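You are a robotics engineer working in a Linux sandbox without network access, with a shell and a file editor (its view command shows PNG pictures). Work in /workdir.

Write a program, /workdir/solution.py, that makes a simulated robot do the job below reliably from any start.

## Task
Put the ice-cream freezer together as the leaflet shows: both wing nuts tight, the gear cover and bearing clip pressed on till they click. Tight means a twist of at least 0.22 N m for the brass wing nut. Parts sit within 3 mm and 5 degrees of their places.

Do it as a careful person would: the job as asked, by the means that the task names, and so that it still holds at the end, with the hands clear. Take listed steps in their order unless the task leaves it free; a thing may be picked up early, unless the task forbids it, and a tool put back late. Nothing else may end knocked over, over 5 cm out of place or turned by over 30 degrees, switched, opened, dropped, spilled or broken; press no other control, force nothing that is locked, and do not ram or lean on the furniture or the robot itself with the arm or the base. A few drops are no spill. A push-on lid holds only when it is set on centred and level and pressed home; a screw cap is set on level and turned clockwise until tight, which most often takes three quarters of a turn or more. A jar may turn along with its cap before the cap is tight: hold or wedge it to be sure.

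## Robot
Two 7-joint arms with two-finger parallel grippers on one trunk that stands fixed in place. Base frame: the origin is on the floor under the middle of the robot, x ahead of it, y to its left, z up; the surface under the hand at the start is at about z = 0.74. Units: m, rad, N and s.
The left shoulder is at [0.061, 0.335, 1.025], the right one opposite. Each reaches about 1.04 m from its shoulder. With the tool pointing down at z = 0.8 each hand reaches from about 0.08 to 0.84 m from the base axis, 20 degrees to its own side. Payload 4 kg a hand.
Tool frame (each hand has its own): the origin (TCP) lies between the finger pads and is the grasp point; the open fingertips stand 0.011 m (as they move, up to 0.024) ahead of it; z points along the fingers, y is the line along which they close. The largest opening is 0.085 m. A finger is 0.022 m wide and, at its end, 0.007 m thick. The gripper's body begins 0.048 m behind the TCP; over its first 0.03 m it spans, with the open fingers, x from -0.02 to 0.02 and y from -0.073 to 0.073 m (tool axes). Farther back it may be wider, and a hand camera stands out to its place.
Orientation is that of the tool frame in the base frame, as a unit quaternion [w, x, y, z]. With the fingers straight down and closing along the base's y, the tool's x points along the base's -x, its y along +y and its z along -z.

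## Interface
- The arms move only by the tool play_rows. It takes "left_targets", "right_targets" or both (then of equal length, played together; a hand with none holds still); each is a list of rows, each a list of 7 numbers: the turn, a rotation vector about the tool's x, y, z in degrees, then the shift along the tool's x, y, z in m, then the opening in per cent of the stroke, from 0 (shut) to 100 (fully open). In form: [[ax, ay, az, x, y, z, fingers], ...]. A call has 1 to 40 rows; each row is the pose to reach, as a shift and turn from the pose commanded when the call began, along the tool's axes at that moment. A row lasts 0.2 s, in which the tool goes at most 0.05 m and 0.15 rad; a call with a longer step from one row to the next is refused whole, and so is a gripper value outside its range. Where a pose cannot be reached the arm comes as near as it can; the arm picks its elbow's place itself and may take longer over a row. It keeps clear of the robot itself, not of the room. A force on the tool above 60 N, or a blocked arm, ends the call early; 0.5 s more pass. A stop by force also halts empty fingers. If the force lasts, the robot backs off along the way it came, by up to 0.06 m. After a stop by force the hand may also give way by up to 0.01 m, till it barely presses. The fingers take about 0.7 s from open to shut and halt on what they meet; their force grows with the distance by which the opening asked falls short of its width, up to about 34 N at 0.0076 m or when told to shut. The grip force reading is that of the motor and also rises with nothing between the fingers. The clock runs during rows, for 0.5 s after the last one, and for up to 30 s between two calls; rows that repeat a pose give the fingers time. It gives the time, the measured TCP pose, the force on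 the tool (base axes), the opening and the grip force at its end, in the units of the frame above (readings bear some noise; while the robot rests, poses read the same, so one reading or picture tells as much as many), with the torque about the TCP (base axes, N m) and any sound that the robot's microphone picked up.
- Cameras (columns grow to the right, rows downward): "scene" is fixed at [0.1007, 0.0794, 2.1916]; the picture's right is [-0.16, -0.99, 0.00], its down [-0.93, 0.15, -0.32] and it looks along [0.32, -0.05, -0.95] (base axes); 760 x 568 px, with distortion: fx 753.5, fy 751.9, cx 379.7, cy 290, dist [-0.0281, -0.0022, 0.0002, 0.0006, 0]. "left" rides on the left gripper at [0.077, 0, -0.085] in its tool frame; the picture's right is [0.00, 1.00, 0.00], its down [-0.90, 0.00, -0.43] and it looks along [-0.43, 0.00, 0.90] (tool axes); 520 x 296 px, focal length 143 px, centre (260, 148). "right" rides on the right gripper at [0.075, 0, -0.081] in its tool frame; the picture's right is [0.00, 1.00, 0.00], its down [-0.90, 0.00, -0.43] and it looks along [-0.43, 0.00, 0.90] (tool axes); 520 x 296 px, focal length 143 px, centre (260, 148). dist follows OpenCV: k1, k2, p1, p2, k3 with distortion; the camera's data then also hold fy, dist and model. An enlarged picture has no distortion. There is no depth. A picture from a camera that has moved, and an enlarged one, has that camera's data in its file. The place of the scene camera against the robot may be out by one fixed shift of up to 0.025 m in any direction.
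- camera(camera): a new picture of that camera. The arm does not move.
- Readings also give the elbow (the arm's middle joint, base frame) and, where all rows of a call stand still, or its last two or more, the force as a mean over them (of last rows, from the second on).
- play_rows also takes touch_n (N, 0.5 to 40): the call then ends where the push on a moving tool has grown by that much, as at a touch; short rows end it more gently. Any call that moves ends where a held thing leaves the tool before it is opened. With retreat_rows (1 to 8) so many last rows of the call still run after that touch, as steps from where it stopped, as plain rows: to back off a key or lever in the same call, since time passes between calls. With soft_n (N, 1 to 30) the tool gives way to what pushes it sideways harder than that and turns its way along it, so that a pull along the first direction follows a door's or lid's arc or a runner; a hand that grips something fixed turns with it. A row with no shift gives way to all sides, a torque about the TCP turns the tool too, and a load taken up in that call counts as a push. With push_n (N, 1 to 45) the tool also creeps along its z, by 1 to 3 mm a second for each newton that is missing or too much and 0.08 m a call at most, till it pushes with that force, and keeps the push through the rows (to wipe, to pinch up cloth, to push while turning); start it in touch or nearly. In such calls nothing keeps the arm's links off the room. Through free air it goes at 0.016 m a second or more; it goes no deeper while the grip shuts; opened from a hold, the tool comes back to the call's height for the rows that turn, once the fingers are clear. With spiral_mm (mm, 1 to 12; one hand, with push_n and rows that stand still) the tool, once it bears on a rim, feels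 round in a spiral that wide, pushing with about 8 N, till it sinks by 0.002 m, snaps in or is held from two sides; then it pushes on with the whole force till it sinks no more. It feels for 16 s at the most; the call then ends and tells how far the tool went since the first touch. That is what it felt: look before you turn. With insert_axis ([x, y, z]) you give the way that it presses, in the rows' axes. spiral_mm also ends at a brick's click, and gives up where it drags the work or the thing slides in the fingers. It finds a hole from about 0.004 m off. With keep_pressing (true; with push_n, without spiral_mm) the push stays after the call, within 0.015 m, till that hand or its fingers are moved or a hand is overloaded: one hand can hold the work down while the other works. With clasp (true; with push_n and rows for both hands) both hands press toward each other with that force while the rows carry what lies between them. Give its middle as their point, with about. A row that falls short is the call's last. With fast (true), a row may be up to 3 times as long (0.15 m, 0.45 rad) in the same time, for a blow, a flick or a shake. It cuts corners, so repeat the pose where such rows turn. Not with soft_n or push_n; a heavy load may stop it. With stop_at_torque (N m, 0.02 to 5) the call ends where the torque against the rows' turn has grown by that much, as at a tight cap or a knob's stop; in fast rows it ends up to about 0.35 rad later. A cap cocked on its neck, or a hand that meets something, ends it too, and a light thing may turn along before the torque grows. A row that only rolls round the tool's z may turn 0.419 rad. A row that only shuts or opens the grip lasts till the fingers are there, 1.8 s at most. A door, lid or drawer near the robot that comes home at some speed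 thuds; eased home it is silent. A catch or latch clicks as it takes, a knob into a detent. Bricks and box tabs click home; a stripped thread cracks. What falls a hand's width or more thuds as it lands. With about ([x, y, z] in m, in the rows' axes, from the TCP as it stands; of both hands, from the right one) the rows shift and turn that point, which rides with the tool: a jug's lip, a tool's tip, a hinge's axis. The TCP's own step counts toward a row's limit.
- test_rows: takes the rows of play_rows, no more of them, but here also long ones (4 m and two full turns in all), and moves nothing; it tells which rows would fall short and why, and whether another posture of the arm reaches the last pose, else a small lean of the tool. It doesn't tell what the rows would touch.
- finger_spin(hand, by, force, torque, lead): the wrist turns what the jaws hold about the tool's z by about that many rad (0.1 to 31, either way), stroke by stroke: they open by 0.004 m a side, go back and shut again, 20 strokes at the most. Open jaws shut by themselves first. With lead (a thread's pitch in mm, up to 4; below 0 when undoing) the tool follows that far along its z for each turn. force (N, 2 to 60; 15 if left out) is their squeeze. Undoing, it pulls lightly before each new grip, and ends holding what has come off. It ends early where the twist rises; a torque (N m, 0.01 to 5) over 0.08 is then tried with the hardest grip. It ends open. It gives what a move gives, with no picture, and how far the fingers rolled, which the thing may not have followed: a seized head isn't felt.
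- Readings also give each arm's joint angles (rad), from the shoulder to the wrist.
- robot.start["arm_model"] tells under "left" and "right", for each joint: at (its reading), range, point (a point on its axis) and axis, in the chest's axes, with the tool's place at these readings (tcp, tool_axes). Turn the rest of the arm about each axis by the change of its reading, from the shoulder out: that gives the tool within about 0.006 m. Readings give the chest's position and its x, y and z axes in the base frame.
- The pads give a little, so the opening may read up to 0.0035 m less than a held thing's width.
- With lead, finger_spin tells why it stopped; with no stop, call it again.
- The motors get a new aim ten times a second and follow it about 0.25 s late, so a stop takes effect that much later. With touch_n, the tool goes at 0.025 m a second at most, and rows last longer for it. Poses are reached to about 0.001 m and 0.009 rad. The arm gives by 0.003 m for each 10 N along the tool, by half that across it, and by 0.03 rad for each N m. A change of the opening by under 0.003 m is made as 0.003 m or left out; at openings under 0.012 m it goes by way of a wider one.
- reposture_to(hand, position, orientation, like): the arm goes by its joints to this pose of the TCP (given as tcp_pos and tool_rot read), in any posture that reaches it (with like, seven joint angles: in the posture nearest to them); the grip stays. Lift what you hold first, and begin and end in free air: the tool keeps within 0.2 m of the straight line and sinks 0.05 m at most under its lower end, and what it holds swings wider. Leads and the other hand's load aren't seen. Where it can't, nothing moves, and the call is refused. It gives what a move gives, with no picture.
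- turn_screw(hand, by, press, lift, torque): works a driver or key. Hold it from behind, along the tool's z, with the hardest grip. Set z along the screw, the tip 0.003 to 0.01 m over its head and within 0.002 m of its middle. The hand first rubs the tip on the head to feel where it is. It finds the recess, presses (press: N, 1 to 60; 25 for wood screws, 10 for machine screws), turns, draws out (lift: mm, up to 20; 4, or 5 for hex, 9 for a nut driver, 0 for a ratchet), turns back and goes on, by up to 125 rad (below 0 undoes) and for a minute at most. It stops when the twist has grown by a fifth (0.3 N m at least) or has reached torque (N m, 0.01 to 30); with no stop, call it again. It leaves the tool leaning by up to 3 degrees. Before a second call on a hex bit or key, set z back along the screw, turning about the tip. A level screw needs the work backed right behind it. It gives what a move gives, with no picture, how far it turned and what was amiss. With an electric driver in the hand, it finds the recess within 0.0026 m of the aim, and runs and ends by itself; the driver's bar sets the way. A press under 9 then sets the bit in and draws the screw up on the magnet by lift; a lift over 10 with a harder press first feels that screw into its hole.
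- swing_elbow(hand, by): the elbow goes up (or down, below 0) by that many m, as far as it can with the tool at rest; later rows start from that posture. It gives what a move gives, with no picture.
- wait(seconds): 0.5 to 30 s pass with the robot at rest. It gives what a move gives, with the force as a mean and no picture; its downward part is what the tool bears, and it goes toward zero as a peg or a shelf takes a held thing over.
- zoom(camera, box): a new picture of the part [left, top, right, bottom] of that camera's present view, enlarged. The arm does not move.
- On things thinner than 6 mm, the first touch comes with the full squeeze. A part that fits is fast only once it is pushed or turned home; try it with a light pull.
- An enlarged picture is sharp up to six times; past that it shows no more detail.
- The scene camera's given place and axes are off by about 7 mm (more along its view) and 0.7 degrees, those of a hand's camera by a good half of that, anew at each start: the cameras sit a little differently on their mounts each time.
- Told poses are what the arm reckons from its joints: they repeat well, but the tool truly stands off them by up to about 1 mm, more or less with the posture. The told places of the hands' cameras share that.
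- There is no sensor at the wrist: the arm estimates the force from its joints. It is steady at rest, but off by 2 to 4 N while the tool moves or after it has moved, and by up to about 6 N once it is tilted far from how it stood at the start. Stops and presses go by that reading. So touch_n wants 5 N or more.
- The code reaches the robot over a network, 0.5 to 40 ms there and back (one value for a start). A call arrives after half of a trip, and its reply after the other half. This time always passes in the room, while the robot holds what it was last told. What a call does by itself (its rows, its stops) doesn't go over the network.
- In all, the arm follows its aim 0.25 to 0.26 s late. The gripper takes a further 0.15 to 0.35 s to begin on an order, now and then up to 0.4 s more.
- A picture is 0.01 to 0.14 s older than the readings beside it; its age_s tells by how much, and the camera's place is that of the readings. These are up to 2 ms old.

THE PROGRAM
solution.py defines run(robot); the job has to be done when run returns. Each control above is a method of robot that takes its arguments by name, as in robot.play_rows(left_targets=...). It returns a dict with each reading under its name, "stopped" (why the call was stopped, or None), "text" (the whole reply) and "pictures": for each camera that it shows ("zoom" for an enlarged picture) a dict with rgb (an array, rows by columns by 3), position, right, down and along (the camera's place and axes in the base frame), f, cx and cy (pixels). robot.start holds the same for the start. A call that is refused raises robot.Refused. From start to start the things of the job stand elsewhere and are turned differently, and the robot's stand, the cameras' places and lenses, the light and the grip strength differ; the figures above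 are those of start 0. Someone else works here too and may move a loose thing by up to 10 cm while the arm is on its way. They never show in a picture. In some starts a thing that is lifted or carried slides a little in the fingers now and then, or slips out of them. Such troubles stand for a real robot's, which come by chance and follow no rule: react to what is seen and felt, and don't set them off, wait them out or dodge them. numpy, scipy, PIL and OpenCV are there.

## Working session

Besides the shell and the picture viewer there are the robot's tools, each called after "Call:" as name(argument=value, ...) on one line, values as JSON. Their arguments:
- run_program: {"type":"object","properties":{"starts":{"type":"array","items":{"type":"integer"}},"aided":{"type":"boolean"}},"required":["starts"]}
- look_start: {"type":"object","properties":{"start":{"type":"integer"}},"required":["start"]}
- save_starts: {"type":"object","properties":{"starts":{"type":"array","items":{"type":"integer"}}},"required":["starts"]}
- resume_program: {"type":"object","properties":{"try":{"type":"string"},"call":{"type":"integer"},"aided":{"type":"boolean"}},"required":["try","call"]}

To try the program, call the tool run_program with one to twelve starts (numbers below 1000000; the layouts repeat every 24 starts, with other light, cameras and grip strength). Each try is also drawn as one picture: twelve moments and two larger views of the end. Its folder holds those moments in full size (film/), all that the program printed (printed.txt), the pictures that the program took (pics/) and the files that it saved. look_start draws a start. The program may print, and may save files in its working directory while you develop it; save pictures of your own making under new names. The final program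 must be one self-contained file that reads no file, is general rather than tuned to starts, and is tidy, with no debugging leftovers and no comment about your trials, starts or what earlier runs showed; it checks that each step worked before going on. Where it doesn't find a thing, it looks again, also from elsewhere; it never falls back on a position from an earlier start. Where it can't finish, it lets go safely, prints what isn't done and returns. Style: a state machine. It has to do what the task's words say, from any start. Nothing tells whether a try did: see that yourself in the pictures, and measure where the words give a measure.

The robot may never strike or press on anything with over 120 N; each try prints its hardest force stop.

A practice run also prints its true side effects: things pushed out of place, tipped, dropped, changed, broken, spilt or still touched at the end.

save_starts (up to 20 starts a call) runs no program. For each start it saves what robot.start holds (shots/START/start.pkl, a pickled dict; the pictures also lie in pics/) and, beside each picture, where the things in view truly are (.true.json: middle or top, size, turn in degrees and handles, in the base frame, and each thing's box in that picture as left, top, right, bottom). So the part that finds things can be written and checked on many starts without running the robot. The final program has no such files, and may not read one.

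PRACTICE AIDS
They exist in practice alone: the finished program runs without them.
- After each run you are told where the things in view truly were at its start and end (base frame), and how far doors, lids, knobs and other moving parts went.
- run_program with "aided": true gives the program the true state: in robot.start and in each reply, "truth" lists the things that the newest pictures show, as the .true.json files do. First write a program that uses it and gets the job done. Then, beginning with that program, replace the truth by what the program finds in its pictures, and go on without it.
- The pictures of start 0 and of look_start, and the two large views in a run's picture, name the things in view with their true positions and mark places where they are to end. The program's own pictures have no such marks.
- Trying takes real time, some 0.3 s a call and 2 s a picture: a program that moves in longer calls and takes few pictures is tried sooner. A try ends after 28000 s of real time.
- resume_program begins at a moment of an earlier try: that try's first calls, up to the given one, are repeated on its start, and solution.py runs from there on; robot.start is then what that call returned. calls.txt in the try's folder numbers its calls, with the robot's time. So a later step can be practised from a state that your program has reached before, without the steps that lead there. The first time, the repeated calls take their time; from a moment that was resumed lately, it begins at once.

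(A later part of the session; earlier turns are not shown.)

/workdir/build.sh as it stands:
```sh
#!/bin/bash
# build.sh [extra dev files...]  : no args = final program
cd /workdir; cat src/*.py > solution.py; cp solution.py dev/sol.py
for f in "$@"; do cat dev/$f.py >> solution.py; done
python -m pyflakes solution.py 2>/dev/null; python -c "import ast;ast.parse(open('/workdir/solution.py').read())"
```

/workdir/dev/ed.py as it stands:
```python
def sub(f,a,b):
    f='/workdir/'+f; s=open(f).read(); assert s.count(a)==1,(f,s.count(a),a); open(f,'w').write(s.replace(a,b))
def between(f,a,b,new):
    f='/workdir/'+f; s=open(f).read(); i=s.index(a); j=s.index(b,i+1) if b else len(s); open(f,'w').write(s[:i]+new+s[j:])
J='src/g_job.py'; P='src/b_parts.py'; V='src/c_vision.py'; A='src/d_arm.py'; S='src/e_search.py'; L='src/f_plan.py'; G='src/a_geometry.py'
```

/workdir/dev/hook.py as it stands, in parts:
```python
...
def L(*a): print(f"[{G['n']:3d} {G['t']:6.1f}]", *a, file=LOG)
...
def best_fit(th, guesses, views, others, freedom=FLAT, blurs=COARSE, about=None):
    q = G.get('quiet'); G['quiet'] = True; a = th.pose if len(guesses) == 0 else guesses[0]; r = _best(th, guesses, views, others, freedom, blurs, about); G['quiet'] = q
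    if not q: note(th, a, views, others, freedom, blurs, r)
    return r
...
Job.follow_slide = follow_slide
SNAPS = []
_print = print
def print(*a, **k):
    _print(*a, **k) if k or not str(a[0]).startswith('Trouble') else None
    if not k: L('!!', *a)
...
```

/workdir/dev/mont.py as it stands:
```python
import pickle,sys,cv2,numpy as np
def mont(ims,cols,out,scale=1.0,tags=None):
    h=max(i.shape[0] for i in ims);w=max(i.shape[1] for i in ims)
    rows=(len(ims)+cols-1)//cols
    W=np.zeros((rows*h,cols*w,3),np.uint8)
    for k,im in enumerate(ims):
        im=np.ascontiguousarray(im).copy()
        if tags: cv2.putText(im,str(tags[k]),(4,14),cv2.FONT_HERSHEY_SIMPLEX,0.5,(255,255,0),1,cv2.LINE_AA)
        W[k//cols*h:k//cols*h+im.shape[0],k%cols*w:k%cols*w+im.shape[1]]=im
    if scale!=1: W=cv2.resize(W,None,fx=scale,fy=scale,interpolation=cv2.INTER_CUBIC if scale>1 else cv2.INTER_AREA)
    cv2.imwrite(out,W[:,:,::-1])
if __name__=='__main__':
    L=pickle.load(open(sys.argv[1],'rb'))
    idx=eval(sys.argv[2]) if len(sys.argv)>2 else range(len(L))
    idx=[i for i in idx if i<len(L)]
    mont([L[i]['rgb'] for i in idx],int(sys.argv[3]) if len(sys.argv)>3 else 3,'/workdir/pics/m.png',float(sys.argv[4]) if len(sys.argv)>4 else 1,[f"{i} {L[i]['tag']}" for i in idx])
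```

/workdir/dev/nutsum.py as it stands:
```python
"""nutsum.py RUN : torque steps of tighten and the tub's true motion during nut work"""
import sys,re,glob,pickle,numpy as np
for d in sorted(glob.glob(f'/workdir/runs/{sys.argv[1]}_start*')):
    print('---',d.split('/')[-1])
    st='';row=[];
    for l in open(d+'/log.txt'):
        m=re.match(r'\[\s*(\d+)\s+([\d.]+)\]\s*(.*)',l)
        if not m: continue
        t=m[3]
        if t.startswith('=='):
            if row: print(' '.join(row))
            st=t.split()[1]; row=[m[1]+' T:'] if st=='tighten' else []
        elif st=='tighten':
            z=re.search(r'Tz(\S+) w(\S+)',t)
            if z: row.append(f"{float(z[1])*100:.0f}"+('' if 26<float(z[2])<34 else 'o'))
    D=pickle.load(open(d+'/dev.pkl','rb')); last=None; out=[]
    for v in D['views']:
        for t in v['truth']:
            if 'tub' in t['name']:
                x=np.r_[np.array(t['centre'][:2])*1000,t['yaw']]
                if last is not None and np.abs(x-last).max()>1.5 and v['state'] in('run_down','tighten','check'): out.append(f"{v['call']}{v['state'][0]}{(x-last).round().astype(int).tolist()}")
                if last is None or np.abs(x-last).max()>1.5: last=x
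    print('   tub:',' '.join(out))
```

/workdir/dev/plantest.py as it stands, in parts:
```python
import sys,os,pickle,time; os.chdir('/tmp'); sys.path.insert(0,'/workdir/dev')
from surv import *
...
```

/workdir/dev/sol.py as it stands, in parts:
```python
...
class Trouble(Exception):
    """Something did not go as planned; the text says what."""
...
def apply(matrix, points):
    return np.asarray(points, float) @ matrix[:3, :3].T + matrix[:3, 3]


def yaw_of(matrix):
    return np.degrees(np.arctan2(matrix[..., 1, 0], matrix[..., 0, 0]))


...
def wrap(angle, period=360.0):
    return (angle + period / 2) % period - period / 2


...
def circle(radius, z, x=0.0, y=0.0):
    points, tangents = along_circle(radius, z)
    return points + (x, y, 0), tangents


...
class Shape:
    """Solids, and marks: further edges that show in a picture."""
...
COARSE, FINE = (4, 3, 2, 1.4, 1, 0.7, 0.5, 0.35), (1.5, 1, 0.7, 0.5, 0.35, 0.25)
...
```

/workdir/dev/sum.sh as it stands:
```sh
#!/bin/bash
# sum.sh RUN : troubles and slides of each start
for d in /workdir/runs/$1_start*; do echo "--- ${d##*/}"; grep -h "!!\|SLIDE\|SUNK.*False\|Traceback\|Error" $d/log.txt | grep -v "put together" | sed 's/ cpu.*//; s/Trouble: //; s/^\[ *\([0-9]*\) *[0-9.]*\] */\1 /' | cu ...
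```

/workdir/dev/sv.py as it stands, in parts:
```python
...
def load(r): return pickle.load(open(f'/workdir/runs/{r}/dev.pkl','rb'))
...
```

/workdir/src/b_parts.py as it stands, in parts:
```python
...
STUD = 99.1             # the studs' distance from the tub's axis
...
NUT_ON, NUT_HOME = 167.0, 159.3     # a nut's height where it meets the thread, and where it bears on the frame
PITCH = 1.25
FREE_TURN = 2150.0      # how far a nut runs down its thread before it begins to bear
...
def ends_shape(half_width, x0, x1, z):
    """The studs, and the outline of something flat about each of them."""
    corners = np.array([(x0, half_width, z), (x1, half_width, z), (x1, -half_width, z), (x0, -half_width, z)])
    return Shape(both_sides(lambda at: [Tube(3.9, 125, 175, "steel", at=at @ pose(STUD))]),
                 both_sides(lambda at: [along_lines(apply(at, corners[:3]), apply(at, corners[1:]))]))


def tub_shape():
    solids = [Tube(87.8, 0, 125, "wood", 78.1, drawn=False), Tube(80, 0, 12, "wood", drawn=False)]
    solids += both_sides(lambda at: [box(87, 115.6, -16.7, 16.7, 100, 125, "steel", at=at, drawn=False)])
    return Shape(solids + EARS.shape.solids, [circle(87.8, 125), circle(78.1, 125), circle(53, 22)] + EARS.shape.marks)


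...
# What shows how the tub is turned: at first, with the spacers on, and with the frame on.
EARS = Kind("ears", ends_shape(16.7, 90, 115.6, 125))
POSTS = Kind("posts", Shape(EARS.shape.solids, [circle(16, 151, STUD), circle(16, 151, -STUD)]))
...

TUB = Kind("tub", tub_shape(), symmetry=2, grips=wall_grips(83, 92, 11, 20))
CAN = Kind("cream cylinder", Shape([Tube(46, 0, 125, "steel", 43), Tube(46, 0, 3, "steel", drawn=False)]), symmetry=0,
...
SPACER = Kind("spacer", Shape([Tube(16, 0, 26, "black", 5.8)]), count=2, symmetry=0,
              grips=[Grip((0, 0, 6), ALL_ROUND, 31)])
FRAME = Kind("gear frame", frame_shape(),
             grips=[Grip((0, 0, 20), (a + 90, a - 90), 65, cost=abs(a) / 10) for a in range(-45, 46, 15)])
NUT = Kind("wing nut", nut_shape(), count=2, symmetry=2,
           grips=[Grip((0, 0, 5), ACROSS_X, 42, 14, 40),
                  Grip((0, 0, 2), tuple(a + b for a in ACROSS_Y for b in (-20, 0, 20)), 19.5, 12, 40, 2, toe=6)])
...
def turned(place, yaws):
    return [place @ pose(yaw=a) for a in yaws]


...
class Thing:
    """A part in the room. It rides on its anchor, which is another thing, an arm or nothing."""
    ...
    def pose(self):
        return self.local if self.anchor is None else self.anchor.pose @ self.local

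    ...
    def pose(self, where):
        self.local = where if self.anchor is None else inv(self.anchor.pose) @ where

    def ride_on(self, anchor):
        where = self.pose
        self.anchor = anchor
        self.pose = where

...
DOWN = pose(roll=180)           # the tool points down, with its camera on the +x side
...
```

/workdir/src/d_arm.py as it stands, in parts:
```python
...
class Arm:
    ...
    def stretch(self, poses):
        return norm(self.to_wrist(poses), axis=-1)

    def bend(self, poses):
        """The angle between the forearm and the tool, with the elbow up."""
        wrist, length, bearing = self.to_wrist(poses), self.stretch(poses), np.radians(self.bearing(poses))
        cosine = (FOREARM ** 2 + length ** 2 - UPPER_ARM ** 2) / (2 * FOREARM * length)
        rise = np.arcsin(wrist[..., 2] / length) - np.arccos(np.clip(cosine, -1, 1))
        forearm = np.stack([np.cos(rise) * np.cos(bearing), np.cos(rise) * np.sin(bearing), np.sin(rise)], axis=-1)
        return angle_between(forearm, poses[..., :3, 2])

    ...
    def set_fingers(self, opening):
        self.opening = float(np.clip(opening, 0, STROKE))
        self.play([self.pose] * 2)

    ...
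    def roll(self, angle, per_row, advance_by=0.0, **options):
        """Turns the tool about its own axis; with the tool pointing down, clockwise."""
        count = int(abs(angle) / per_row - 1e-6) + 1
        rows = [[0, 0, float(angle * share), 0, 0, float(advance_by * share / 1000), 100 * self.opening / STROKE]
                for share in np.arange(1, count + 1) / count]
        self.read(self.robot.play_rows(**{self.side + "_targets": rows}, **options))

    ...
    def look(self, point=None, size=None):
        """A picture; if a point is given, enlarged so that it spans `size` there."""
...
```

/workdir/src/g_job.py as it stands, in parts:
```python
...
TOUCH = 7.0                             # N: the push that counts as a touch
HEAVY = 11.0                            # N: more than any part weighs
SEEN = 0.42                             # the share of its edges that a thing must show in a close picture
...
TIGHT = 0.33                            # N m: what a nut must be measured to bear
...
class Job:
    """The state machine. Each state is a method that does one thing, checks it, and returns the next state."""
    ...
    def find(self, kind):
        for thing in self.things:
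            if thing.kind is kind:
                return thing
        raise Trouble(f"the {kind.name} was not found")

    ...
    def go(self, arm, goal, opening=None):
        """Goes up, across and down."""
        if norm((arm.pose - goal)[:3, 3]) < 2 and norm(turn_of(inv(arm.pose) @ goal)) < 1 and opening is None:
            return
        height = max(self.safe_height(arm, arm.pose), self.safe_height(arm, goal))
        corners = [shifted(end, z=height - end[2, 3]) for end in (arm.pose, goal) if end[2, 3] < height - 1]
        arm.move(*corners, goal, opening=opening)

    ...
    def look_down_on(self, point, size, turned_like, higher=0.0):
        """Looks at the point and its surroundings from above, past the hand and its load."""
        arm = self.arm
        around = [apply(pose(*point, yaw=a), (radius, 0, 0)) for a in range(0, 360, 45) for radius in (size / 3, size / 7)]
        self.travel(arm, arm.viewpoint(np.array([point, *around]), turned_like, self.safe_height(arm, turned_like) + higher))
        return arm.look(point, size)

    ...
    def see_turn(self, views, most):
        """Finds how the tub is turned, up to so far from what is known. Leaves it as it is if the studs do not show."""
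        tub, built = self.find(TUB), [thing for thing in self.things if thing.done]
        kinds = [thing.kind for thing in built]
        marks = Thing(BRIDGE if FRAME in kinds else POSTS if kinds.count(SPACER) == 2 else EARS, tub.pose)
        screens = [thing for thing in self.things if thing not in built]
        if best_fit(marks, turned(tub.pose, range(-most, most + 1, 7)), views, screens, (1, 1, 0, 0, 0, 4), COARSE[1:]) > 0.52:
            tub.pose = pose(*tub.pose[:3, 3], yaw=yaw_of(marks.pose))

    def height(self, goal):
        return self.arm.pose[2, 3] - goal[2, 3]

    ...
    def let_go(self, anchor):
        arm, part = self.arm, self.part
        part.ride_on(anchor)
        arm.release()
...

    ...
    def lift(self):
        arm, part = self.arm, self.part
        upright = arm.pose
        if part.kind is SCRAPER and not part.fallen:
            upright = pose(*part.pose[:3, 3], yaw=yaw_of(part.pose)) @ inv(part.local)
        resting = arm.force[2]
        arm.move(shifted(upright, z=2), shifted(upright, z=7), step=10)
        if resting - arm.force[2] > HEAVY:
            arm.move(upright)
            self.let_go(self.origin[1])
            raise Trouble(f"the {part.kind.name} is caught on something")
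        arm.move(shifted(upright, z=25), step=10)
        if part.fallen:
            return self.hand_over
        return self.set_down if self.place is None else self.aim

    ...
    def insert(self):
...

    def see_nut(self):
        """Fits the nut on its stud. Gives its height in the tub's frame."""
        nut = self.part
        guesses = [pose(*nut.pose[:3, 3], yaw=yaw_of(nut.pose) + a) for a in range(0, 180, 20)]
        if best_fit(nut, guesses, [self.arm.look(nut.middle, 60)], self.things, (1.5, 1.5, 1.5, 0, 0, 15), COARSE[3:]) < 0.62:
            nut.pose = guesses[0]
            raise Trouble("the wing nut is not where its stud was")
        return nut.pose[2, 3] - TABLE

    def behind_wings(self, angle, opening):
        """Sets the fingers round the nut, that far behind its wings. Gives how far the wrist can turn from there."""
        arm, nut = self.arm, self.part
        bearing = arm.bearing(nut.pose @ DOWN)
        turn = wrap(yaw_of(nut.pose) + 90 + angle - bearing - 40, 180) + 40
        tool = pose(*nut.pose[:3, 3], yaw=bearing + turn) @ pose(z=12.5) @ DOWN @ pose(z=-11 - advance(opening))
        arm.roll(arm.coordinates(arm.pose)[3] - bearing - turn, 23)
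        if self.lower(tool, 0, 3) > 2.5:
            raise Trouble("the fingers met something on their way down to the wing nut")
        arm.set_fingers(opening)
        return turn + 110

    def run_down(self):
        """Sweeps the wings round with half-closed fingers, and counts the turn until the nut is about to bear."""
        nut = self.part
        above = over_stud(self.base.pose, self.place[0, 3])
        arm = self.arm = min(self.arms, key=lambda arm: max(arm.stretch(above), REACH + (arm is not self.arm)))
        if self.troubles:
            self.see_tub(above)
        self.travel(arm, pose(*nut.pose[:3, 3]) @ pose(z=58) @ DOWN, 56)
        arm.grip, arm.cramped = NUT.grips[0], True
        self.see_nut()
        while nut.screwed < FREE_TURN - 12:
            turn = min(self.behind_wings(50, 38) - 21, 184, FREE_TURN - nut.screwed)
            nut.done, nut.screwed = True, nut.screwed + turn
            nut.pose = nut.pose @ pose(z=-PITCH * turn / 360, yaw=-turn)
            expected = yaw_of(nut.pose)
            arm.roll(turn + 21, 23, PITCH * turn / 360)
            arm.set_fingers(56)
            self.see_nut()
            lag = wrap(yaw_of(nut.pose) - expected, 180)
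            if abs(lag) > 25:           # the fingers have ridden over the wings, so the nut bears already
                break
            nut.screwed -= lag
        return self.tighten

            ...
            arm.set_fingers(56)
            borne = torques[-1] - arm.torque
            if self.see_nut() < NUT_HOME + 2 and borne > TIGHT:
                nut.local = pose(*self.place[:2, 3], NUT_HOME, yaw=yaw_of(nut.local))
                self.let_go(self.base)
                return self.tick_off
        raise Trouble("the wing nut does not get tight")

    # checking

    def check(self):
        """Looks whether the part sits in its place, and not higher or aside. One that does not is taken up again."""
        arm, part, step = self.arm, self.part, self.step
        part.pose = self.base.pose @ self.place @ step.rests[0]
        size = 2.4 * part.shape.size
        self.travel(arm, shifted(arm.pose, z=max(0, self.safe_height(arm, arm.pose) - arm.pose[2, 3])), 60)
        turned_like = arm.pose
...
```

```bash
cd /workdir/dev; cat > /tmp/e3.py <<'E'
import sys; sys.path.insert(0,'/workdir/dev')
from ed import *
between(P,'EARS = Kind','TUB = Kind','''EARS = ends_shape(16.7, 90, 115.6, 125)
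POSTS = Shape(EARS.solids, [circle(16, 151, STUD), circle(16, 151, -STUD)])
BRIDGE = ends_shape(14.8, 50, 114, 159.3)

''')
sub(P,'EARS.shape.solids','EARS.solids'); sub(P,'EARS.shape.marks','EARS.marks')
between(J,'        tub, built = self.find(TUB), [thing','    def height(','''        tub, built = self.find(TUB), [thing.kind for thing in self.things if thing.done]
        known, tub.shape = tub.pose, BRIDGE if FRAME in built else POSTS if built.count(SPACER) == 2 else EARS
        share = best_fit(tub, turned(known, range(-most, most + 1, 7)), views, self.things, (1, 1, 0, 0, 0, 4), COARSE[1:])
        tub.shape, tub.pose = TUB.shape, pose(*known[:3, 3], yaw=yaw_of(tub.pose if share > 0.52 else known))

''')
sub(J,'resting = arm.force[2]','resting = min(arm.force[2], 0)'); sub(J,'HEAVY = 11.0 ','HEAVY = 8.0  ')
between(J,'    def see_nut(','    def behind_wings','''    def see_nut(self, turn=0.0):
        """Fits the nut on its stud, after the fingers have turned it by so much. Gives how far it has lagged behind."""
        nut = self.part
        expected = nut.pose @ pose(z=-PITCH * turn / 360, yaw=-turn)
        nut.screwed += turn
        if best_fit(nut, turned(expected, range(0, 180, 20)), [self.arm.look(nut.middle, 60)], self.things,
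                    (1.5, 1.5, 1.5, 0, 0, 15), COARSE[3:]) < 0.62:
            nut.pose = expected
            raise Trouble("the wing nut is not where its stud was")
        lag = wrap(yaw_of(nut.pose) - yaw_of(expected) - 70, 180) + 70 if turn else 0
        nut.screwed -= lag
        return lag

''')
between(J,'''            nut.done, nut.screwed = True''','    # checking','''            nut.done = True             # from now on it is fast on the tub
            arm.roll(turn + 21, 23, PITCH * turn / 360)
            arm.set_fingers(56)
            if self.see_nut(turn) > 25:
                break
        return self.tighten

    def tighten(self):
        """Turns the nut on in small steps, and measures the twist by how it falls when the fingers let go."""
        arm, nut = self.arm, self.part
        for attempt in range(8):
            self.behind_wings(75, 28)
            torques, turn = [], -37
            for step in [10] * 3 + [2] * 30:
                arm.roll(step, step)
                torques, turn = torques + [arm.torque], turn + step
                if arm.torque - np.percentile(torques, 35) > TIGHT + 0.08 + 0.015 * attempt:
                    break
            arm.set_fingers(56)
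            borne = torques[-1] - arm.torque
            self.see_nut(max(turn, 0))
            if borne > TIGHT and nut.local[2, 3] < NUT_HOME + 2:
                nut.local = pose(*self.place[:2, 3], NUT_HOME, yaw=yaw_of(nut.local))
                self.let_go(self.base)
                return self.tick_off
            if turn > 50 and nut.screwed < FREE_TURN - 12:
                return self.run_down
        raise Trouble("the wing nut does not get tight")

''')
sub('dev/hook.py',"SNAPS = []","""_sn = Job.see_nut
def see_nut(s, turn=0.0):
    r = _sn(s, turn); L('  NUT', f'turn {turn:.0f} lag {r:.0f} screwed {s.part.screwed:.0f}'); return r
Job.see_nut = see_nut
SNAPS = []""")
E
python3 /tmp/e3.py; cd ..; ./build.sh hook; cat dev/smoke.py | head -60; cat dev/resume.py | tail -30 | cut -c1-200
```

```text
"""kinematic stand-in robot, to catch programming errors before a real try"""
import sys,os,pickle,copy; os.chdir('/tmp'); sys.path.insert(0,'/workdir')
from solution import *
import solution
from layouts import layout
class Fake:
    class Refused(Exception): pass
    def __init__(s,k):
        s.start=pickle.load(open(f'/workdir/shots/{k}/start.pkl','rb')); s.start['truth']=layout(k); s.r=dict(s.start); s.r['time']=0; s.T={}; s.M={}
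        for h in('left','right'):
            q=s.r[h+'_tool_rot']; s.T[h]=rigid(Rotation.from_quat(list(q[1:])+[q[0]]).as_matrix(),1000*np.array(s.r[h+'_tcp_pos'])); s.M[h]=s.T[h][:3,:3].T@picture_axes(s.start['pictures'][h])
    def play_rows(s,**k):
        h='left' if 'left_targets' in k else 'right'; rows=np.array(k[h+'_targets']); assert 1<=len(rows)<=40 and 0<=rows[:,6].min() and rows[:,6].max()<=100
        Ts=[np.eye(4)]+[twist(np.r_[r[3:6]*1000,r[:3]]) for r in rows]
        for a,b in zip(Ts,Ts[1:]): d=inv(a)@b; assert norm(d[:3,3])<=50 and norm(turn_of(d))<=8.59,(d[:3,3],turn_of(d))
        s.T[h]=s.T[h]@Ts[-1]; q=Rotation.from_matrix(s.T[h][:3,:3]).as_quat(); s.r=dict(s.r); s.r['time']+=0.2*len(rows)+0.5
        s.r.update({h+'_tcp_pos':list(s.T[h][:3,3]/1000),h+'_tool_rot':[q[3],*q[:3]],h+'_grip_width':rows[-1,6]*0.00085}); return s.r
    def finger_spin(s,**k): return s.r
    def wait(s,**k): return s.r
    def camera(s,camera):
        R=s.T[camera][:3,:3]@s.M[camera]; p=dict(rgb=np.zeros((296,520,3),np.uint8),right=R[:,0],down=R[:,1],along=R[:,2],f=143.,cx=260.,cy=148.); return dict(pictures={camera:p})
    def zoom(s,camera,box):
        assert 0<=box[0]<box[2]<=520 and 0<=box[1]<box[3]<=296,box
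        p=s.camera(camera)['pictures'][camera]; k=520/(box[2]-box[0]); p.update(f=143*k,cx=(260-box[0])*k,cy=(148-box[1])*k); return dict(pictures={'zoom':p})
run(Fake(int(sys.argv[1])))

R_TOLD={'left': [[-0.0003264772462857751, -0.902245864066992, -0.43122186190708645], [0.9999999054258092, -0.00017065791850921774, -0.00040003030806773365], [0.0002873342655868305, -0.4312219517254212
R_THINGS=[('tub', [[-0.016876412164004262, 0.9998575832149647, 0.0, 575.6098759971113], [-0.9998575832149645, -0.016876412164004265, 0.0, 70.0645132482174], [0.0, 0.0, 0.9999999999999996, 740.0], [0.0
KINDS={k.name:k for k in list(globals().values()) if isinstance(k,Kind)}
_init=Arm.__init__
def init(s,robot,side):
    robot.start.setdefault('pictures',{})[side]=dict(right=(1,0,0),down=(0,1,0),along=(0,0,1))
    if side+'_tool_rot' not in robot.start: robot.start.update({k:v for k,v in robot.wait(seconds=0.5).items() if k!='pictures'})
    _init(s,robot,side); s.told_mount=np.array(R_TOLD[side]); s.mount=np.array(R_MOUNTS[side]); s.opening=min(s.width,85)
Arm.__init__=init
def wake(s):
    for n,T,rest,done,a in R_THINGS:
        t=Thing(KINDS[n],np.array(T)); t.rest=np.array(rest); t.done=done; s.things.append(t)
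    for t,(n,T,rest,done,a) in zip(s.things,R_THINGS):
        if a is not None: t.ride_on(s.things[a])
        elif done and t.kind is not TUB: t.ride_on(s.find(next(x.base for x in STEPS if x.kind is t.kind)))
    s.todo=s.todo[sum(t.done for t in s.things)-1:]
    return s.choose
Job.wake=wake
```

```bash
cd /workdir/dev; cat > vptest.py <<'E'
import pickle,time
from sv import *
class R: start=pickle.load(open('/workdir/shots/0/start.pkl','rb'))
job=Job(R); arm=job.arm=job.arms[1]
def P6(T): return np.r_[T[:3,3],Rotation.from_matrix((T@DOWN)[:3,:3]).as_euler('ZYX',degrees=True)].round()
for tub,seat in ((pose(669,119,740,yaw=64),pose(662.9,118.8,931.3,-175.7,20)@DOWN),(pose(637,71,740,yaw=-87),pose(634.8,70,931,32.7,-10)@DOWN),(pose(637,71,740,yaw=-87),pose(634.8,70,931,3,-10)@DOWN)):
    f=Thing(FRAME,tub@pose(z=151)); arm.pose=seat; f.ride_on(arm); arm.load=f; arm.width=64; job.things=[Thing(TUB,tub),f]
    job.travel=lambda a,g: print('   ',P6(g),'cam',((g@arm.mount)[:2,3]-p[:2]).round(),'stretch',arm.stretch(g).round(),'bend',arm.bend(g).round()); arm.look=lambda *a:None
    for q,size in (((0,0,125),270),((STUD,0,175),60),((-STUD,0,175),60)):
        p=apply(tub,q); t=time.time(); job.look_down_on(p,size,seat); print('      t',round(time.time()-t,2))
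E
python3 vptest.py
```

```text
    [ 650.   22.  975. -176.   20.   -0.] cam [-120. -105.] stretch 644.0 bend 61.0
      t 0.12
    [ 694.   96.  975. -176.   20.   -0.] cam [-120. -120.] stretch 718.0 bend 79.0
      t 0.0
    [ 697.   38.  975. -176.   20.   -0.] cam [-30.   0.] stretch 688.0 bend 69.0
      t 0.0
    [571.  23. 975.  33. -10.  -0.] cam [-15. -15.] stretch 624.0 bend 67.0
      t 0.1
    [591. -76. 975.  33. -10.  -0.] cam [  0. -15.] stretch 595.0 bend 63.0
      t 0.01
    [580. 122. 975.  33. -10.  -0.] cam [  0. -15.] stretch 688.0 bend 78.0
      t 0.0
    [576.   8. 975.   3. -10.  -0.] cam [  0. -60.] stretch 628.0 bend 69.0
      t 0.12
    [581. -76. 975.   3. -10.  -0.] cam [  0. -45.] stretch 591.0 bend 63.0
      t 0.02
    [571. 122. 975.   3. -10.  -0.] cam [  0. -45.] stretch 693.0 bend 81.0
      t 0.01
```

Call:
run_program(starts=[72,74,83,84,85,89], aided=true)

```text
start 72: the program ran to its end; ended at 1287 s after 836 calls; force stops 0; side effects: none; picture: runs/018_start72/film.png
truly, at the start (base frame, m): wooden freezer tub middle [0.67, 0.03, 0.827], turned 1.0 degrees; cream cylinder middle [0.762, 0.218, 0.802], turned 106.0 degrees; dasher middle [0.544, 0.213, 0.82], turned -73.0 degrees; white scraper middle [0.656, 0.346, 0.804], turned -103.0 degrees; white scraper middle [0.672, 0.412, 0.804], turned 77.0 degrees; cylinder lid middle [0.492, 0.398, 0.749], turned -170.0 degrees; blue gear frame middle [0.661, -0.281, 0.76], turned -92.0 degrees; black spacer middle [0.513, -0.013, 0.753], turned 69.0 degrees; black spacer middle [0.797, 0.32, 0.753], turned -106.0 degrees; brass crown gear middle [0.445, 0.057, 0.751], turned -50.0 degrees; freezer crank middle [0.5, -0.183, 0.751],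 turned 131.0 degrees; brass wing nut middle [0.709, -0.488, 0.751], turned -36.0 degrees; brass wing nut middle [0.474, -0.428, 0.751], turned 68.0 degrees; blue gear cover middle [0.66, -0.134, 0.754], turned -77.0 degrees; black bearing clip middle [0.538, -0.358, 0.75], turned 62.0 degrees; drying stand middle [0.664, 0.379, 0.792], turned -103.0 degrees
truly, at the end (base frame, m): wooden freezer tub middle [0.65, 0.029, 0.827], turned 68.0 degrees; cream cylinder middle [0.65, 0.028, 0.814], turned 145.0 degrees; dasher middle [0.651, 0.028, 0.836], turned -113.0 degrees; cylinder lid middle [0.65, 0.028, 0.88], turned 156.0 degrees; blue gear frame middle [0.617, 0.042, 0.911], turned 68.0 degrees; black spacer middle [0.688, 0.12, 0.878], turned 166.0 degrees; black spacer middle [0.613, -0.063, 0.878], turned -142.0 degrees; brass crown gear middle [0.651, 0.027, 0.91], turned -23.0 degrees; freezer crank middle [0.56, 0.066, 0.892], turned 68.0 degrees; brass wing nut middle [0.688, 0.121, 0.91], turned -84.0 degrees; brass wing nut middle [0.613, -0.062, 0.91], turned 19.0 degrees; blue gear cover middle [0.651, 0.028, 0.941], turned -99.0 degrees; black bearing clip middle [0.561, 0.065, 0.925], turned 67.0 degrees; drying stand middle [0.665, 0.378, 0.792], turned -103.0 degrees
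The freezer is put together.
left 0 t 1286.9

start 74: the program ran to its end; ended at 1342 s after 891 calls; force stops 0; side effects: none; picture: runs/018_start74/film.png
truly, at the start (base frame, m): wooden freezer tub middle [0.715, 0.104, 0.827], turned 5.0 degrees; cream cylinder middle [0.689, 0.298, 0.802], turned -99.0 degrees; dasher middle [0.511, 0.266, 0.82], turned -60.0 degrees; white scraper middle [0.607, 0.402, 0.804], turned -93.0 degrees; white scraper middle [0.61, 0.47, 0.804], turned 87.0 degrees; cylinder lid middle [0.484, 0.409, 0.749], turned 123.0 degrees; blue gear frame middle [0.641, -0.213, 0.76], turned -109.0 degrees; black spacer middle [0.793, 0.359, 0.753], turned 82.0 degrees; black spacer middle [0.523, 0.139, 0.753], turned -124.0 degrees; brass crown gear middle [0.455, -0.386, 0.751], turned -1.0 degrees; freezer crank middle [0.464, -0.194, 0.751], turned 161.0 degrees; brass wing nut middle [0.828, -0.354, 0.751], turned -62.0 degrees; brass wing nut middle [0.681, -0.039, 0.751], turned 74.0 degrees; blue gear cover middle [0.439, -0.004, 0.754], turned 8.0 degrees; black bearing clip middle [0.798, -0.264, 0.75], turned -61.0 degrees; drying stand middle [0.608, 0.436, 0.792], turned -93.0 degrees
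truly, at the end (base frame, m): wooden freezer tub middle [0.669, 0.12, 0.827], turned 63.0 degrees; cream cylinder middle [0.669, 0.119, 0.814], turned -110.0 degrees; dasher middle [0.67, 0.12, 0.836], turned -117.0 degrees; white scraper middle [0.658, 0.097, 0.82], turned -117.0 degrees; white scraper middle [0.682, 0.142, 0.82], turned 63.0 degrees; cylinder lid middle [0.669, 0.119, 0.88], turned 97.0 degrees; blue gear frame middle [0.636, 0.136, 0.911], turned 63.0 degrees; black spacer middle [0.713, 0.209, 0.878], turned 71.0 degrees; black spacer middle [0.625, 0.031, 0.878], turned -162.0 degrees; brass crown gear middle [0.67, 0.12, 0.91], turned -28.0 degrees; freezer crank middle [0.583, 0.163, 0.892], turned 63.0 degrees; brass wing nut middle [0.624, 0.031, 0.91], turned -82.0 degrees; brass wing nut middle [0.713, 0.208, 0.91], turned 124.0 degrees; blue gear cover middle [0.669, 0.119, 0.941], turned 27.0 degrees; black bearing clip middle [0.582, 0.163, 0.925], turned -116.0 degrees; drying stand middle [0.609, 0.436, 0.792], turned -93.0 degrees
The freezer is put together.
left 0 t 1341.7

start 83: the program ran to its end; ended at 1193 s after 793 calls; force stops 0; side effects: none; picture: runs/018_start83/film.png
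truly, at the start (base frame, m): wooden freezer tub middle [0.627, 0.102, 0.827], turned -87.0 degrees; cream cylinder middle [0.772, 0.333, 0.802], turned -15.0 degrees; dasher middle [0.529, 0.345, 0.82], turned -22.0 degrees; white scraper middle [0.643, 0.484, 0.804], turned -117.0 degrees; white scraper middle [0.674, 0.544, 0.804], turned 63.0 degrees; cylinder lid middle [0.529, 0.541, 0.749], turned 19.0 degrees; blue gear frame middle [0.797, -0.244, 0.76], turned -85.0 degrees; black spacer middle [0.425, 0.496, 0.753], turned 151.0 degrees; black spacer middle [0.766, 0.232, 0.753], turned -84.0 degrees; brass crown gear middle [0.623, -0.15, 0.751], turned -111.0 degrees; freezer crank middle [0.465, -0.149, 0.751], turned 163.0 degrees; brass wing nut middle [0.49, 0.026, 0.751], turned -62.0 degrees; brass wing nut middle [0.577, -0.231, 0.751], turned -82.0 degrees; blue gear cover middle [0.791, 0.121, 0.754], turned -88.0 degrees; black bearing clip middle [0.64, -0.31, 0.75], turned -22.0 degrees
truly, at the end (base frame, m): wooden freezer tub middle [0.628, 0.102, 0.827], turned -89.0 degrees; cream cylinder middle [0.628, 0.103, 0.814], turned -89.0 degrees; dasher middle [0.629, 0.103, 0.836], turned -90.0 degrees; white scraper middle [0.628, 0.078, 0.82], turned -90.0 degrees; cylinder lid middle [0.629, 0.102, 0.88], turned -39.0 degrees; blue gear frame middle [0.664, 0.103, 0.911], turned -89.0 degrees; black spacer middle [0.626, 0.202, 0.878], turned 107.0 degrees; black spacer middle [0.63, 0.003, 0.878], turned -98.0 degrees; brass crown gear middle [0.629, 0.103, 0.91], turned -93.0 degrees; freezer crank middle [0.724, 0.104, 0.892], turned -89.0 degrees; brass wing nut middle [0.625, 0.201, 0.91], turned 47.0 degrees; brass wing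 nut middle [0.63, 0.003, 0.91], turned -93.0 degrees; blue gear cover middle [0.627, 0.102, 0.941], turned -113.0 degrees; black bearing clip middle [0.724, 0.104, 0.925], turned -88.0 degrees; drying stand middle [0.658, 0.514, 0.792], turned -117.0 degrees
The freezer is put together.
left 0 t 1192.5

start 84: the program ran to its end; ended at 1262 s after 853 calls; force stops 0; side effects: none; picture: runs/018_start84/film.png
truly, at the start (base frame, m): wooden freezer tub middle [0.652, 0.086, 0.827], turned 16.0 degrees; cream cylinder middle [0.74, 0.297, 0.802], turned 29.0 degrees; dasher middle [0.524, 0.276, 0.82], turned -85.0 degrees; white scraper middle [0.743, 0.416, 0.804], turned -88.0 degrees; white scraper middle [0.74, 0.484, 0.804], turned 92.0 degrees; cylinder lid middle [0.603, 0.435, 0.749], turned -99.0 degrees; blue gear frame middle [0.685, -0.178, 0.76], turned -91.0 degrees; black spacer middle [0.406, 0.212, 0.753], turned -2.0 degrees; black spacer middle [0.486, 0.479, 0.753], turned -19.0 degrees; brass crown gear middle [0.704, -0.393, 0.751], turned 77.0 degrees; freezer crank middle [0.545, -0.221, 0.751], turned 153.0 degrees; brass wing nut middle [0.627, -0.424, 0.751], turned -42.0 degrees; brass wing nut middle [0.851, -0.246, 0.751], turned 26.0 degrees; blue gear cover middle [0.821, -0.151, 0.754], turned 110.0 degrees; black bearing clip middle [0.54, -0.386, 0.75], turned 134.0 degrees
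truly, at the end (base frame, m): wooden freezer tub middle [0.651, 0.087, 0.827], turned 60.0 degrees; cream cylinder middle [0.652, 0.087, 0.814], turned 29.0 degrees; dasher middle [0.653, 0.087, 0.836], turned -121.0 degrees; white scraper middle [0.666, 0.108, 0.82], turned 59.0 degrees; cylinder lid middle [0.652, 0.086, 0.88], turned -145.0 degrees; blue gear frame middle [0.619, 0.105, 0.911], turned 60.0 degrees; black spacer middle [0.602, 0.002, 0.878], turned -16.0 degrees; black spacer middle [0.701, 0.172, 0.878], turned -50.0 degrees; brass crown gear middle [0.653, 0.087, 0.91], turned 57.0 degrees; freezer crank middle [0.567, 0.136, 0.892], turned 60.0 degrees; brass wing nut middle [0.601, 0.002, 0.91], turned -95.0 degrees; brass wing nut middle [0.701, 0.173, 0.91], turned 33.0 degrees; blue gear cover middle [0.651, 0.086, 0.941], turned 164.0 degrees; black bearing clip middle [0.568, 0.135, 0.925], turned 60.0 degrees
The freezer is put together.
left 0 t 1262.4

start 85: the program ran to its end; ended at 1630 s after 948 calls; force stops 0; side effects: none; picture: runs/018_start85/film.png
truly, at the start (base frame, m): wooden freezer tub middle [0.65, 0.08, 0.827], turned -90.0 degrees; cream cylinder middle [0.834, 0.169, 0.802], turned 97.0 degrees; dasher middle [0.789, 0.297, 0.82], turned 115.0 degrees; white scraper middle [0.694, 0.396, 0.804], turned -111.0 degrees; white scraper middle [0.718, 0.46, 0.804], turned 69.0 degrees; cylinder lid middle [0.549, 0.486, 0.749], turned 101.0 degrees; blue gear frame middle [0.776, -0.211, 0.76], turned -86.0 degrees; black spacer middle [0.512, 0.134, 0.753], turned -48.0 degrees; black spacer middle [0.655, 0.333, 0.753], turned -141.0 degrees; brass crown gear middle [0.624,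 -0.152, 0.751], turned -130.0 degrees; freezer crank middle [0.514, -0.166, 0.751], turned 162.0 degrees; brass wing nut middle [0.661, -0.305, 0.751], turned -51.0 degrees; brass wing nut middle [0.635, -0.371, 0.751], turned -180.0 degrees; blue gear cover middle [0.821, 0.041, 0.754], turned -136.0 degrees; black bearing clip middle [0.598, -0.305, 0.75], turned 11.0 degrees
truly, at the end (base frame, m): wooden freezer tub middle [0.639, 0.085, 0.827], turned -96.0 degrees; cream cylinder middle [0.639, 0.084, 0.814], turned 55.0 degrees; dasher middle [0.64, 0.085, 0.836], turned 82.0 degrees; white scraper middle [0.637, 0.06, 0.82], turned -98.0 degrees; cylinder lid middle [0.64, 0.085, 0.88], turned 54.0 degrees; blue gear frame middle [0.675, 0.082, 0.911], turned -96.0 degrees; black spacer middle [0.627, -0.014, 0.878], turned -68.0 degrees; black spacer middle [0.65, 0.184, 0.878], turned -157.0 degrees; brass crown gear middle [0.64, 0.084, 0.91], turned -97.0 degrees; freezer crank middle [0.735, 0.075, 0.892], turned -96.0 degrees; brass wing nut middle [0.628, -0.013, 0.91], turned -92.0 degrees; brass wing nut middle [0.65, 0.183, 0.91], turned -83.0 degrees; blue gear cover middle [0.821, 0.041, 0.754], turned -136.0 degrees; black bearing clip middle [0.598, -0.305, 0.75], turned 11.0 degrees; drying stand middle [0.705, 0.428, 0.792], turned -111.0 degrees
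Not done: gear cover, bearing clip
left 2 t 1630.4

start 89: the program ran to its end; ended at 1231 s after 682 calls; force stops 0; side effects: none; picture: runs/018_start89/film.png
truly, at the start (base frame, m): wooden freezer tub middle [0.638, 0.072, 0.827], turned -87.0 degrees; cream cylinder middle [0.839, 0.091, 0.802], turned -83.0 degrees; dasher middle [0.852, 0.31, 0.82], turned -93.0 degrees; white scraper middle [0.702, 0.449, 0.804], turned -108.0 degrees; white scraper middle [0.724, 0.514, 0.804], turned 72.0 degrees; cylinder lid middle [0.591, 0.372, 0.749], turned 171.0 degrees; blue gear frame middle [0.724, -0.199, 0.76], turned -91.0 degrees; black spacer middle [0.507, 0.155, 0.753], turned -80.0 degrees; black spacer middle [0.562, 0.46, 0.753], turned 113.0 degrees; brass crown gear middle [0.489, 0.029, 0.751], turned 110.0 degrees; freezer crank middle [0.586, -0.239, 0.751], turned 162.0 degrees; brass wing nut middle [0.507, -0.076, 0.751], turned -10.0 degrees; brass wing nut middle [0.57, -0.378, 0.751], turned 122.0 degrees; blue gear cover middle [0.71, -0.42, 0.754], turned 157.0 degrees; black bearing clip middle [0.882, -0.032, 0.75], turned -151.0 degrees
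truly, at the end (base frame, m): wooden freezer tub middle [0.638, 0.072, 0.827], turned -87.0 degrees; cream cylinder middle [0.637, 0.072, 0.814], turned -105.0 degrees; dasher middle [0.638, 0.073, 0.836], turned -87.0 degrees; white scraper middle [0.639, 0.048, 0.82], turned -87.0 degrees; cylinder lid middle [0.637, 0.072, 0.88], turned 145.0 degrees; blue gear frame middle [0.724, -0.199, 0.76], turned -91.0 degrees; black spacer middle [0.551, 0.024, 0.753], turned 72.0 degrees; black spacer middle [0.633, 0.171, 0.878], turned 85.0 degrees; brass crown gear middle [0.489, 0.029, 0.751], turned 110.0 degrees; freezer crank middle [0.586, -0.239, 0.751], turned 162.0 degrees; brass wing nut middle [0.507, -0.076, 0.751], turned -10.0 degrees; brass wing nut middle [0.57, -0.378, 0.751], turned 122.0 degrees; blue gear cover middle [0.71, -0.42, 0.754], turned 157.0 degrees; black bearing clip middle [0.882, -0.032, 0.75], turned -151.0 degrees; drying stand middle [0.714, 0.482, 0.792], turned -108.0 degrees
Not done: spacer, gear frame, wing nut, wing nut, crown gear, crank, gear cover, bearing clip
left 8 t 1231.1
```

```bash
cd /workdir; dev/sum.sh 018; python3 dev/nutsum.py 018 | cut -c1-200; grep -h "NUT turn" runs/018_start72/log.txt | sed 's/.*NUT//' | tr '\n' ';'
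```

```text
--- 018_start72
93 !! the dasher is not where it was
735 SLIDE crank (1.7 -0.7 -7.0 -0.0 -13.6 0.6) true (-58 52 -198) tilt 90
836 !! left 0 t 1286.9
--- 018_start74
111 SUNK dasher False 26.5 off (0.8 -0.2)
128 SUNK dasher False 26.3 off (-0.1 1.4)
145 SUNK dasher False 26.1 off (-0.1 1.2)
145 !! the dasher does not go in
152 SUNK dasher False 26.4 off (0.8 -0.7)
365 !! the spacer is not where it was
758 SLIDE crown gear (-0.0 -0.0 -2.2 -1.0 0.5 0.0) true (0 1 -3) tilt 0
863 SLIDE bearing clip (-0.6 -0.2 -5.4 -0.0 -0.4 0.2) true (-1 -1 -3) tilt 2
891 !! left 0 t 1341.7
--- 018_start83
293 !! the gear cover is not where it was
793 !! left 0 t 1192.5
--- 018_start84
629 !! the crown gear has slipped out of the fingers
710 SLIDE crank (-0.7 0.7 0.1 -0.0 -2.9 0.2) true (-50 58 -198) tilt 89
737 !! the gear cover has slipped out of the fingers
853 !! left 0 t 1262.4
--- 018_start85
128 SLIDE scraper (-0.1 -0.1 -1.3 0.1 2.8 0.1) true (0 -1 -2) tilt 3
307 !! the gear frame has slipped out of the fingers
357 SLIDE gear frame (-1.3 -0.5 -2.7 -2.8 -1.1 0.3) true (1 1 -11) tilt 4
692 SLIDE crank (-0.4 0.4 -4.0 3.1 7.0 0.3) true (66 -21 -198) tilt 82
706 !! there is no way to take the gear cover
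948 !! Not done: gear cover, bearing clip
948 !! left 2 t 1630.4
--- 018_start89
95 SLIDE dasher (-0.5 -0.2 2.4 0.5 0.1 -2.8) true (-0 1 -1) tilt 0
102 SUNK dasher False 3.4 off (0.6 -0.1)
185 SLIDE scraper (0.0 -2.3 -1.3 0.5 3.8 -0.4) true (2 0 -4) tilt 4
203 SUNK scraper False 3.2 off (0.3 -0.5)
210 SLIDE scraper (-0.0 0.0 0.1 -1.2 0.2 -0.3) true (1 1 -2) tilt 1
319 !! the spacer has slipped out of the fingers
381 !! there is no way to take the spacer
682 !! Not done: spacer, gear frame, wing nut, wing nut, crown gear, crank, gear cover, bearing clip
682 !! left 8 t 1231.1
--- 018_start72
484 T: -12o -15o -13 -10 -7 -7 -12 -4 -6 -3 -10 -8 -6 -8 1 -5 -3 3 -5 -13 -5 2 1 1 -3 -7 -14 -12 -7 -8 -7 -4 -4 3 8 9 -2o 1o 2o 2 -8 -20 7 16 14 17 17 8 10 8 10 16 14 25 31 27 31 37 42 53 50 52 55 61 
654 T: 2o 4o 3 4 -12 -10 7 15 21 20 12 29 40 34 28 29 35 38 38 25o 34 49 57 58 57 57 71 3o 3o 4o
   tub: 551t[-1, 0, -2]
--- 018_start74
578 T: 18o 10o 7 5 8 0 9 9 12 12 15 21 13 11 20 36 26 34 35 43 46 47 52 51 67 20o 18o 0o
708 T: -8o -13o -5 -30 -29 -20 -8 -5 -5 3 -1 8 -21 4 -3 8 -10 -15 30 -2 13 25 22 15 26 22 32 45 -11o -11o -15o
   tub: 
--- 018_start83
470 T: 6o -9o -7 3 -5 13 -3 -16 1 7 8 11 17 25 20 20 21 37 23 23 32 32 41 46 48 44 47 50 53 60 -4o -5o 4o -4o
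612 T: 16o 10o 10 -2 14 9 10 12 12 13 11 19 18 24 23 18 22 26 33 34 30 31 39 45 51 63 17o 17o 2o
   tub: 600r[1, 0, -2]
--- 018_start84
450 T: -18o -4o -5 -14 2 -4 -7 14 0 9 1 7 13 6 -3 11 4 8 21 25 25 40 24 -12 -9 24 -5o 48o -16o -16o -15o
589 T: -3o -10o 1 6 3 -5 6 16 11 -1 17 7 0 20 8 20 14 26 11 26 10 25 57 0o 0o 16o
   tub: 
--- 018_start85
480 T: -4o -3o -3 -15 -5 -2 0 -7 -3 -4 -5 -2 0 4 6 8 8 11 5o 25o 35o 31 38 44 -5o -6o -17o
609 T: -2o 6o 5 -2 -8 5 4 6 4 6 12 12 7 8 10 15 13o 17o 16o 21o 27o 31o 32 32 37 33 47 52 -6o -7o -1o
   tub: 372c[-12, 4, -5]
--- 018_start89
   tub: 
 turn 0 lag 0 screwed 0; turn 138 lag 1 screwed 136; turn 181 lag -3 screwed 321; turn 177 lag 0 screwed 497; turn 180 lag 1 screwed 677; turn 181 lag -2 screwed 860; turn 178 lag -1 screwed 1039; turn 179 lag 1 screwed 1216; turn 181 lag -1 screwed 1399; turn 179 lag 0 screwed 1577; turn 180 lag -2 screwed 1760; turn 178 lag -2 screwed 1940; turn 178 lag 0 screwed 2118; turn 32 lag -7 screwed 2157; turn 53 lag -6 screwed 2216; turn 35 lag -4 screwed 2255; turn 0 lag 0 screwed 0; turn 184 lag -2 screwed 186; turn 184 lag 0 screwed 370; turn 184 lag 2 screwed 552; turn 184 lag -3 screwed 739; turn 177 lag 1 screwed 915; turn 181 lag 0 screwed 1096; turn 180 lag 1 screwed 1275; turn 181 lag -1 screwed 1457; turn 179 lag 1 screwed 1635; turn 181 lag -1 screwed 1817; turn 179 lag 0 screwed 1996; turn 154 lag -1 screwed 2151; turn 35 lag -6 screwed 2192;
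```

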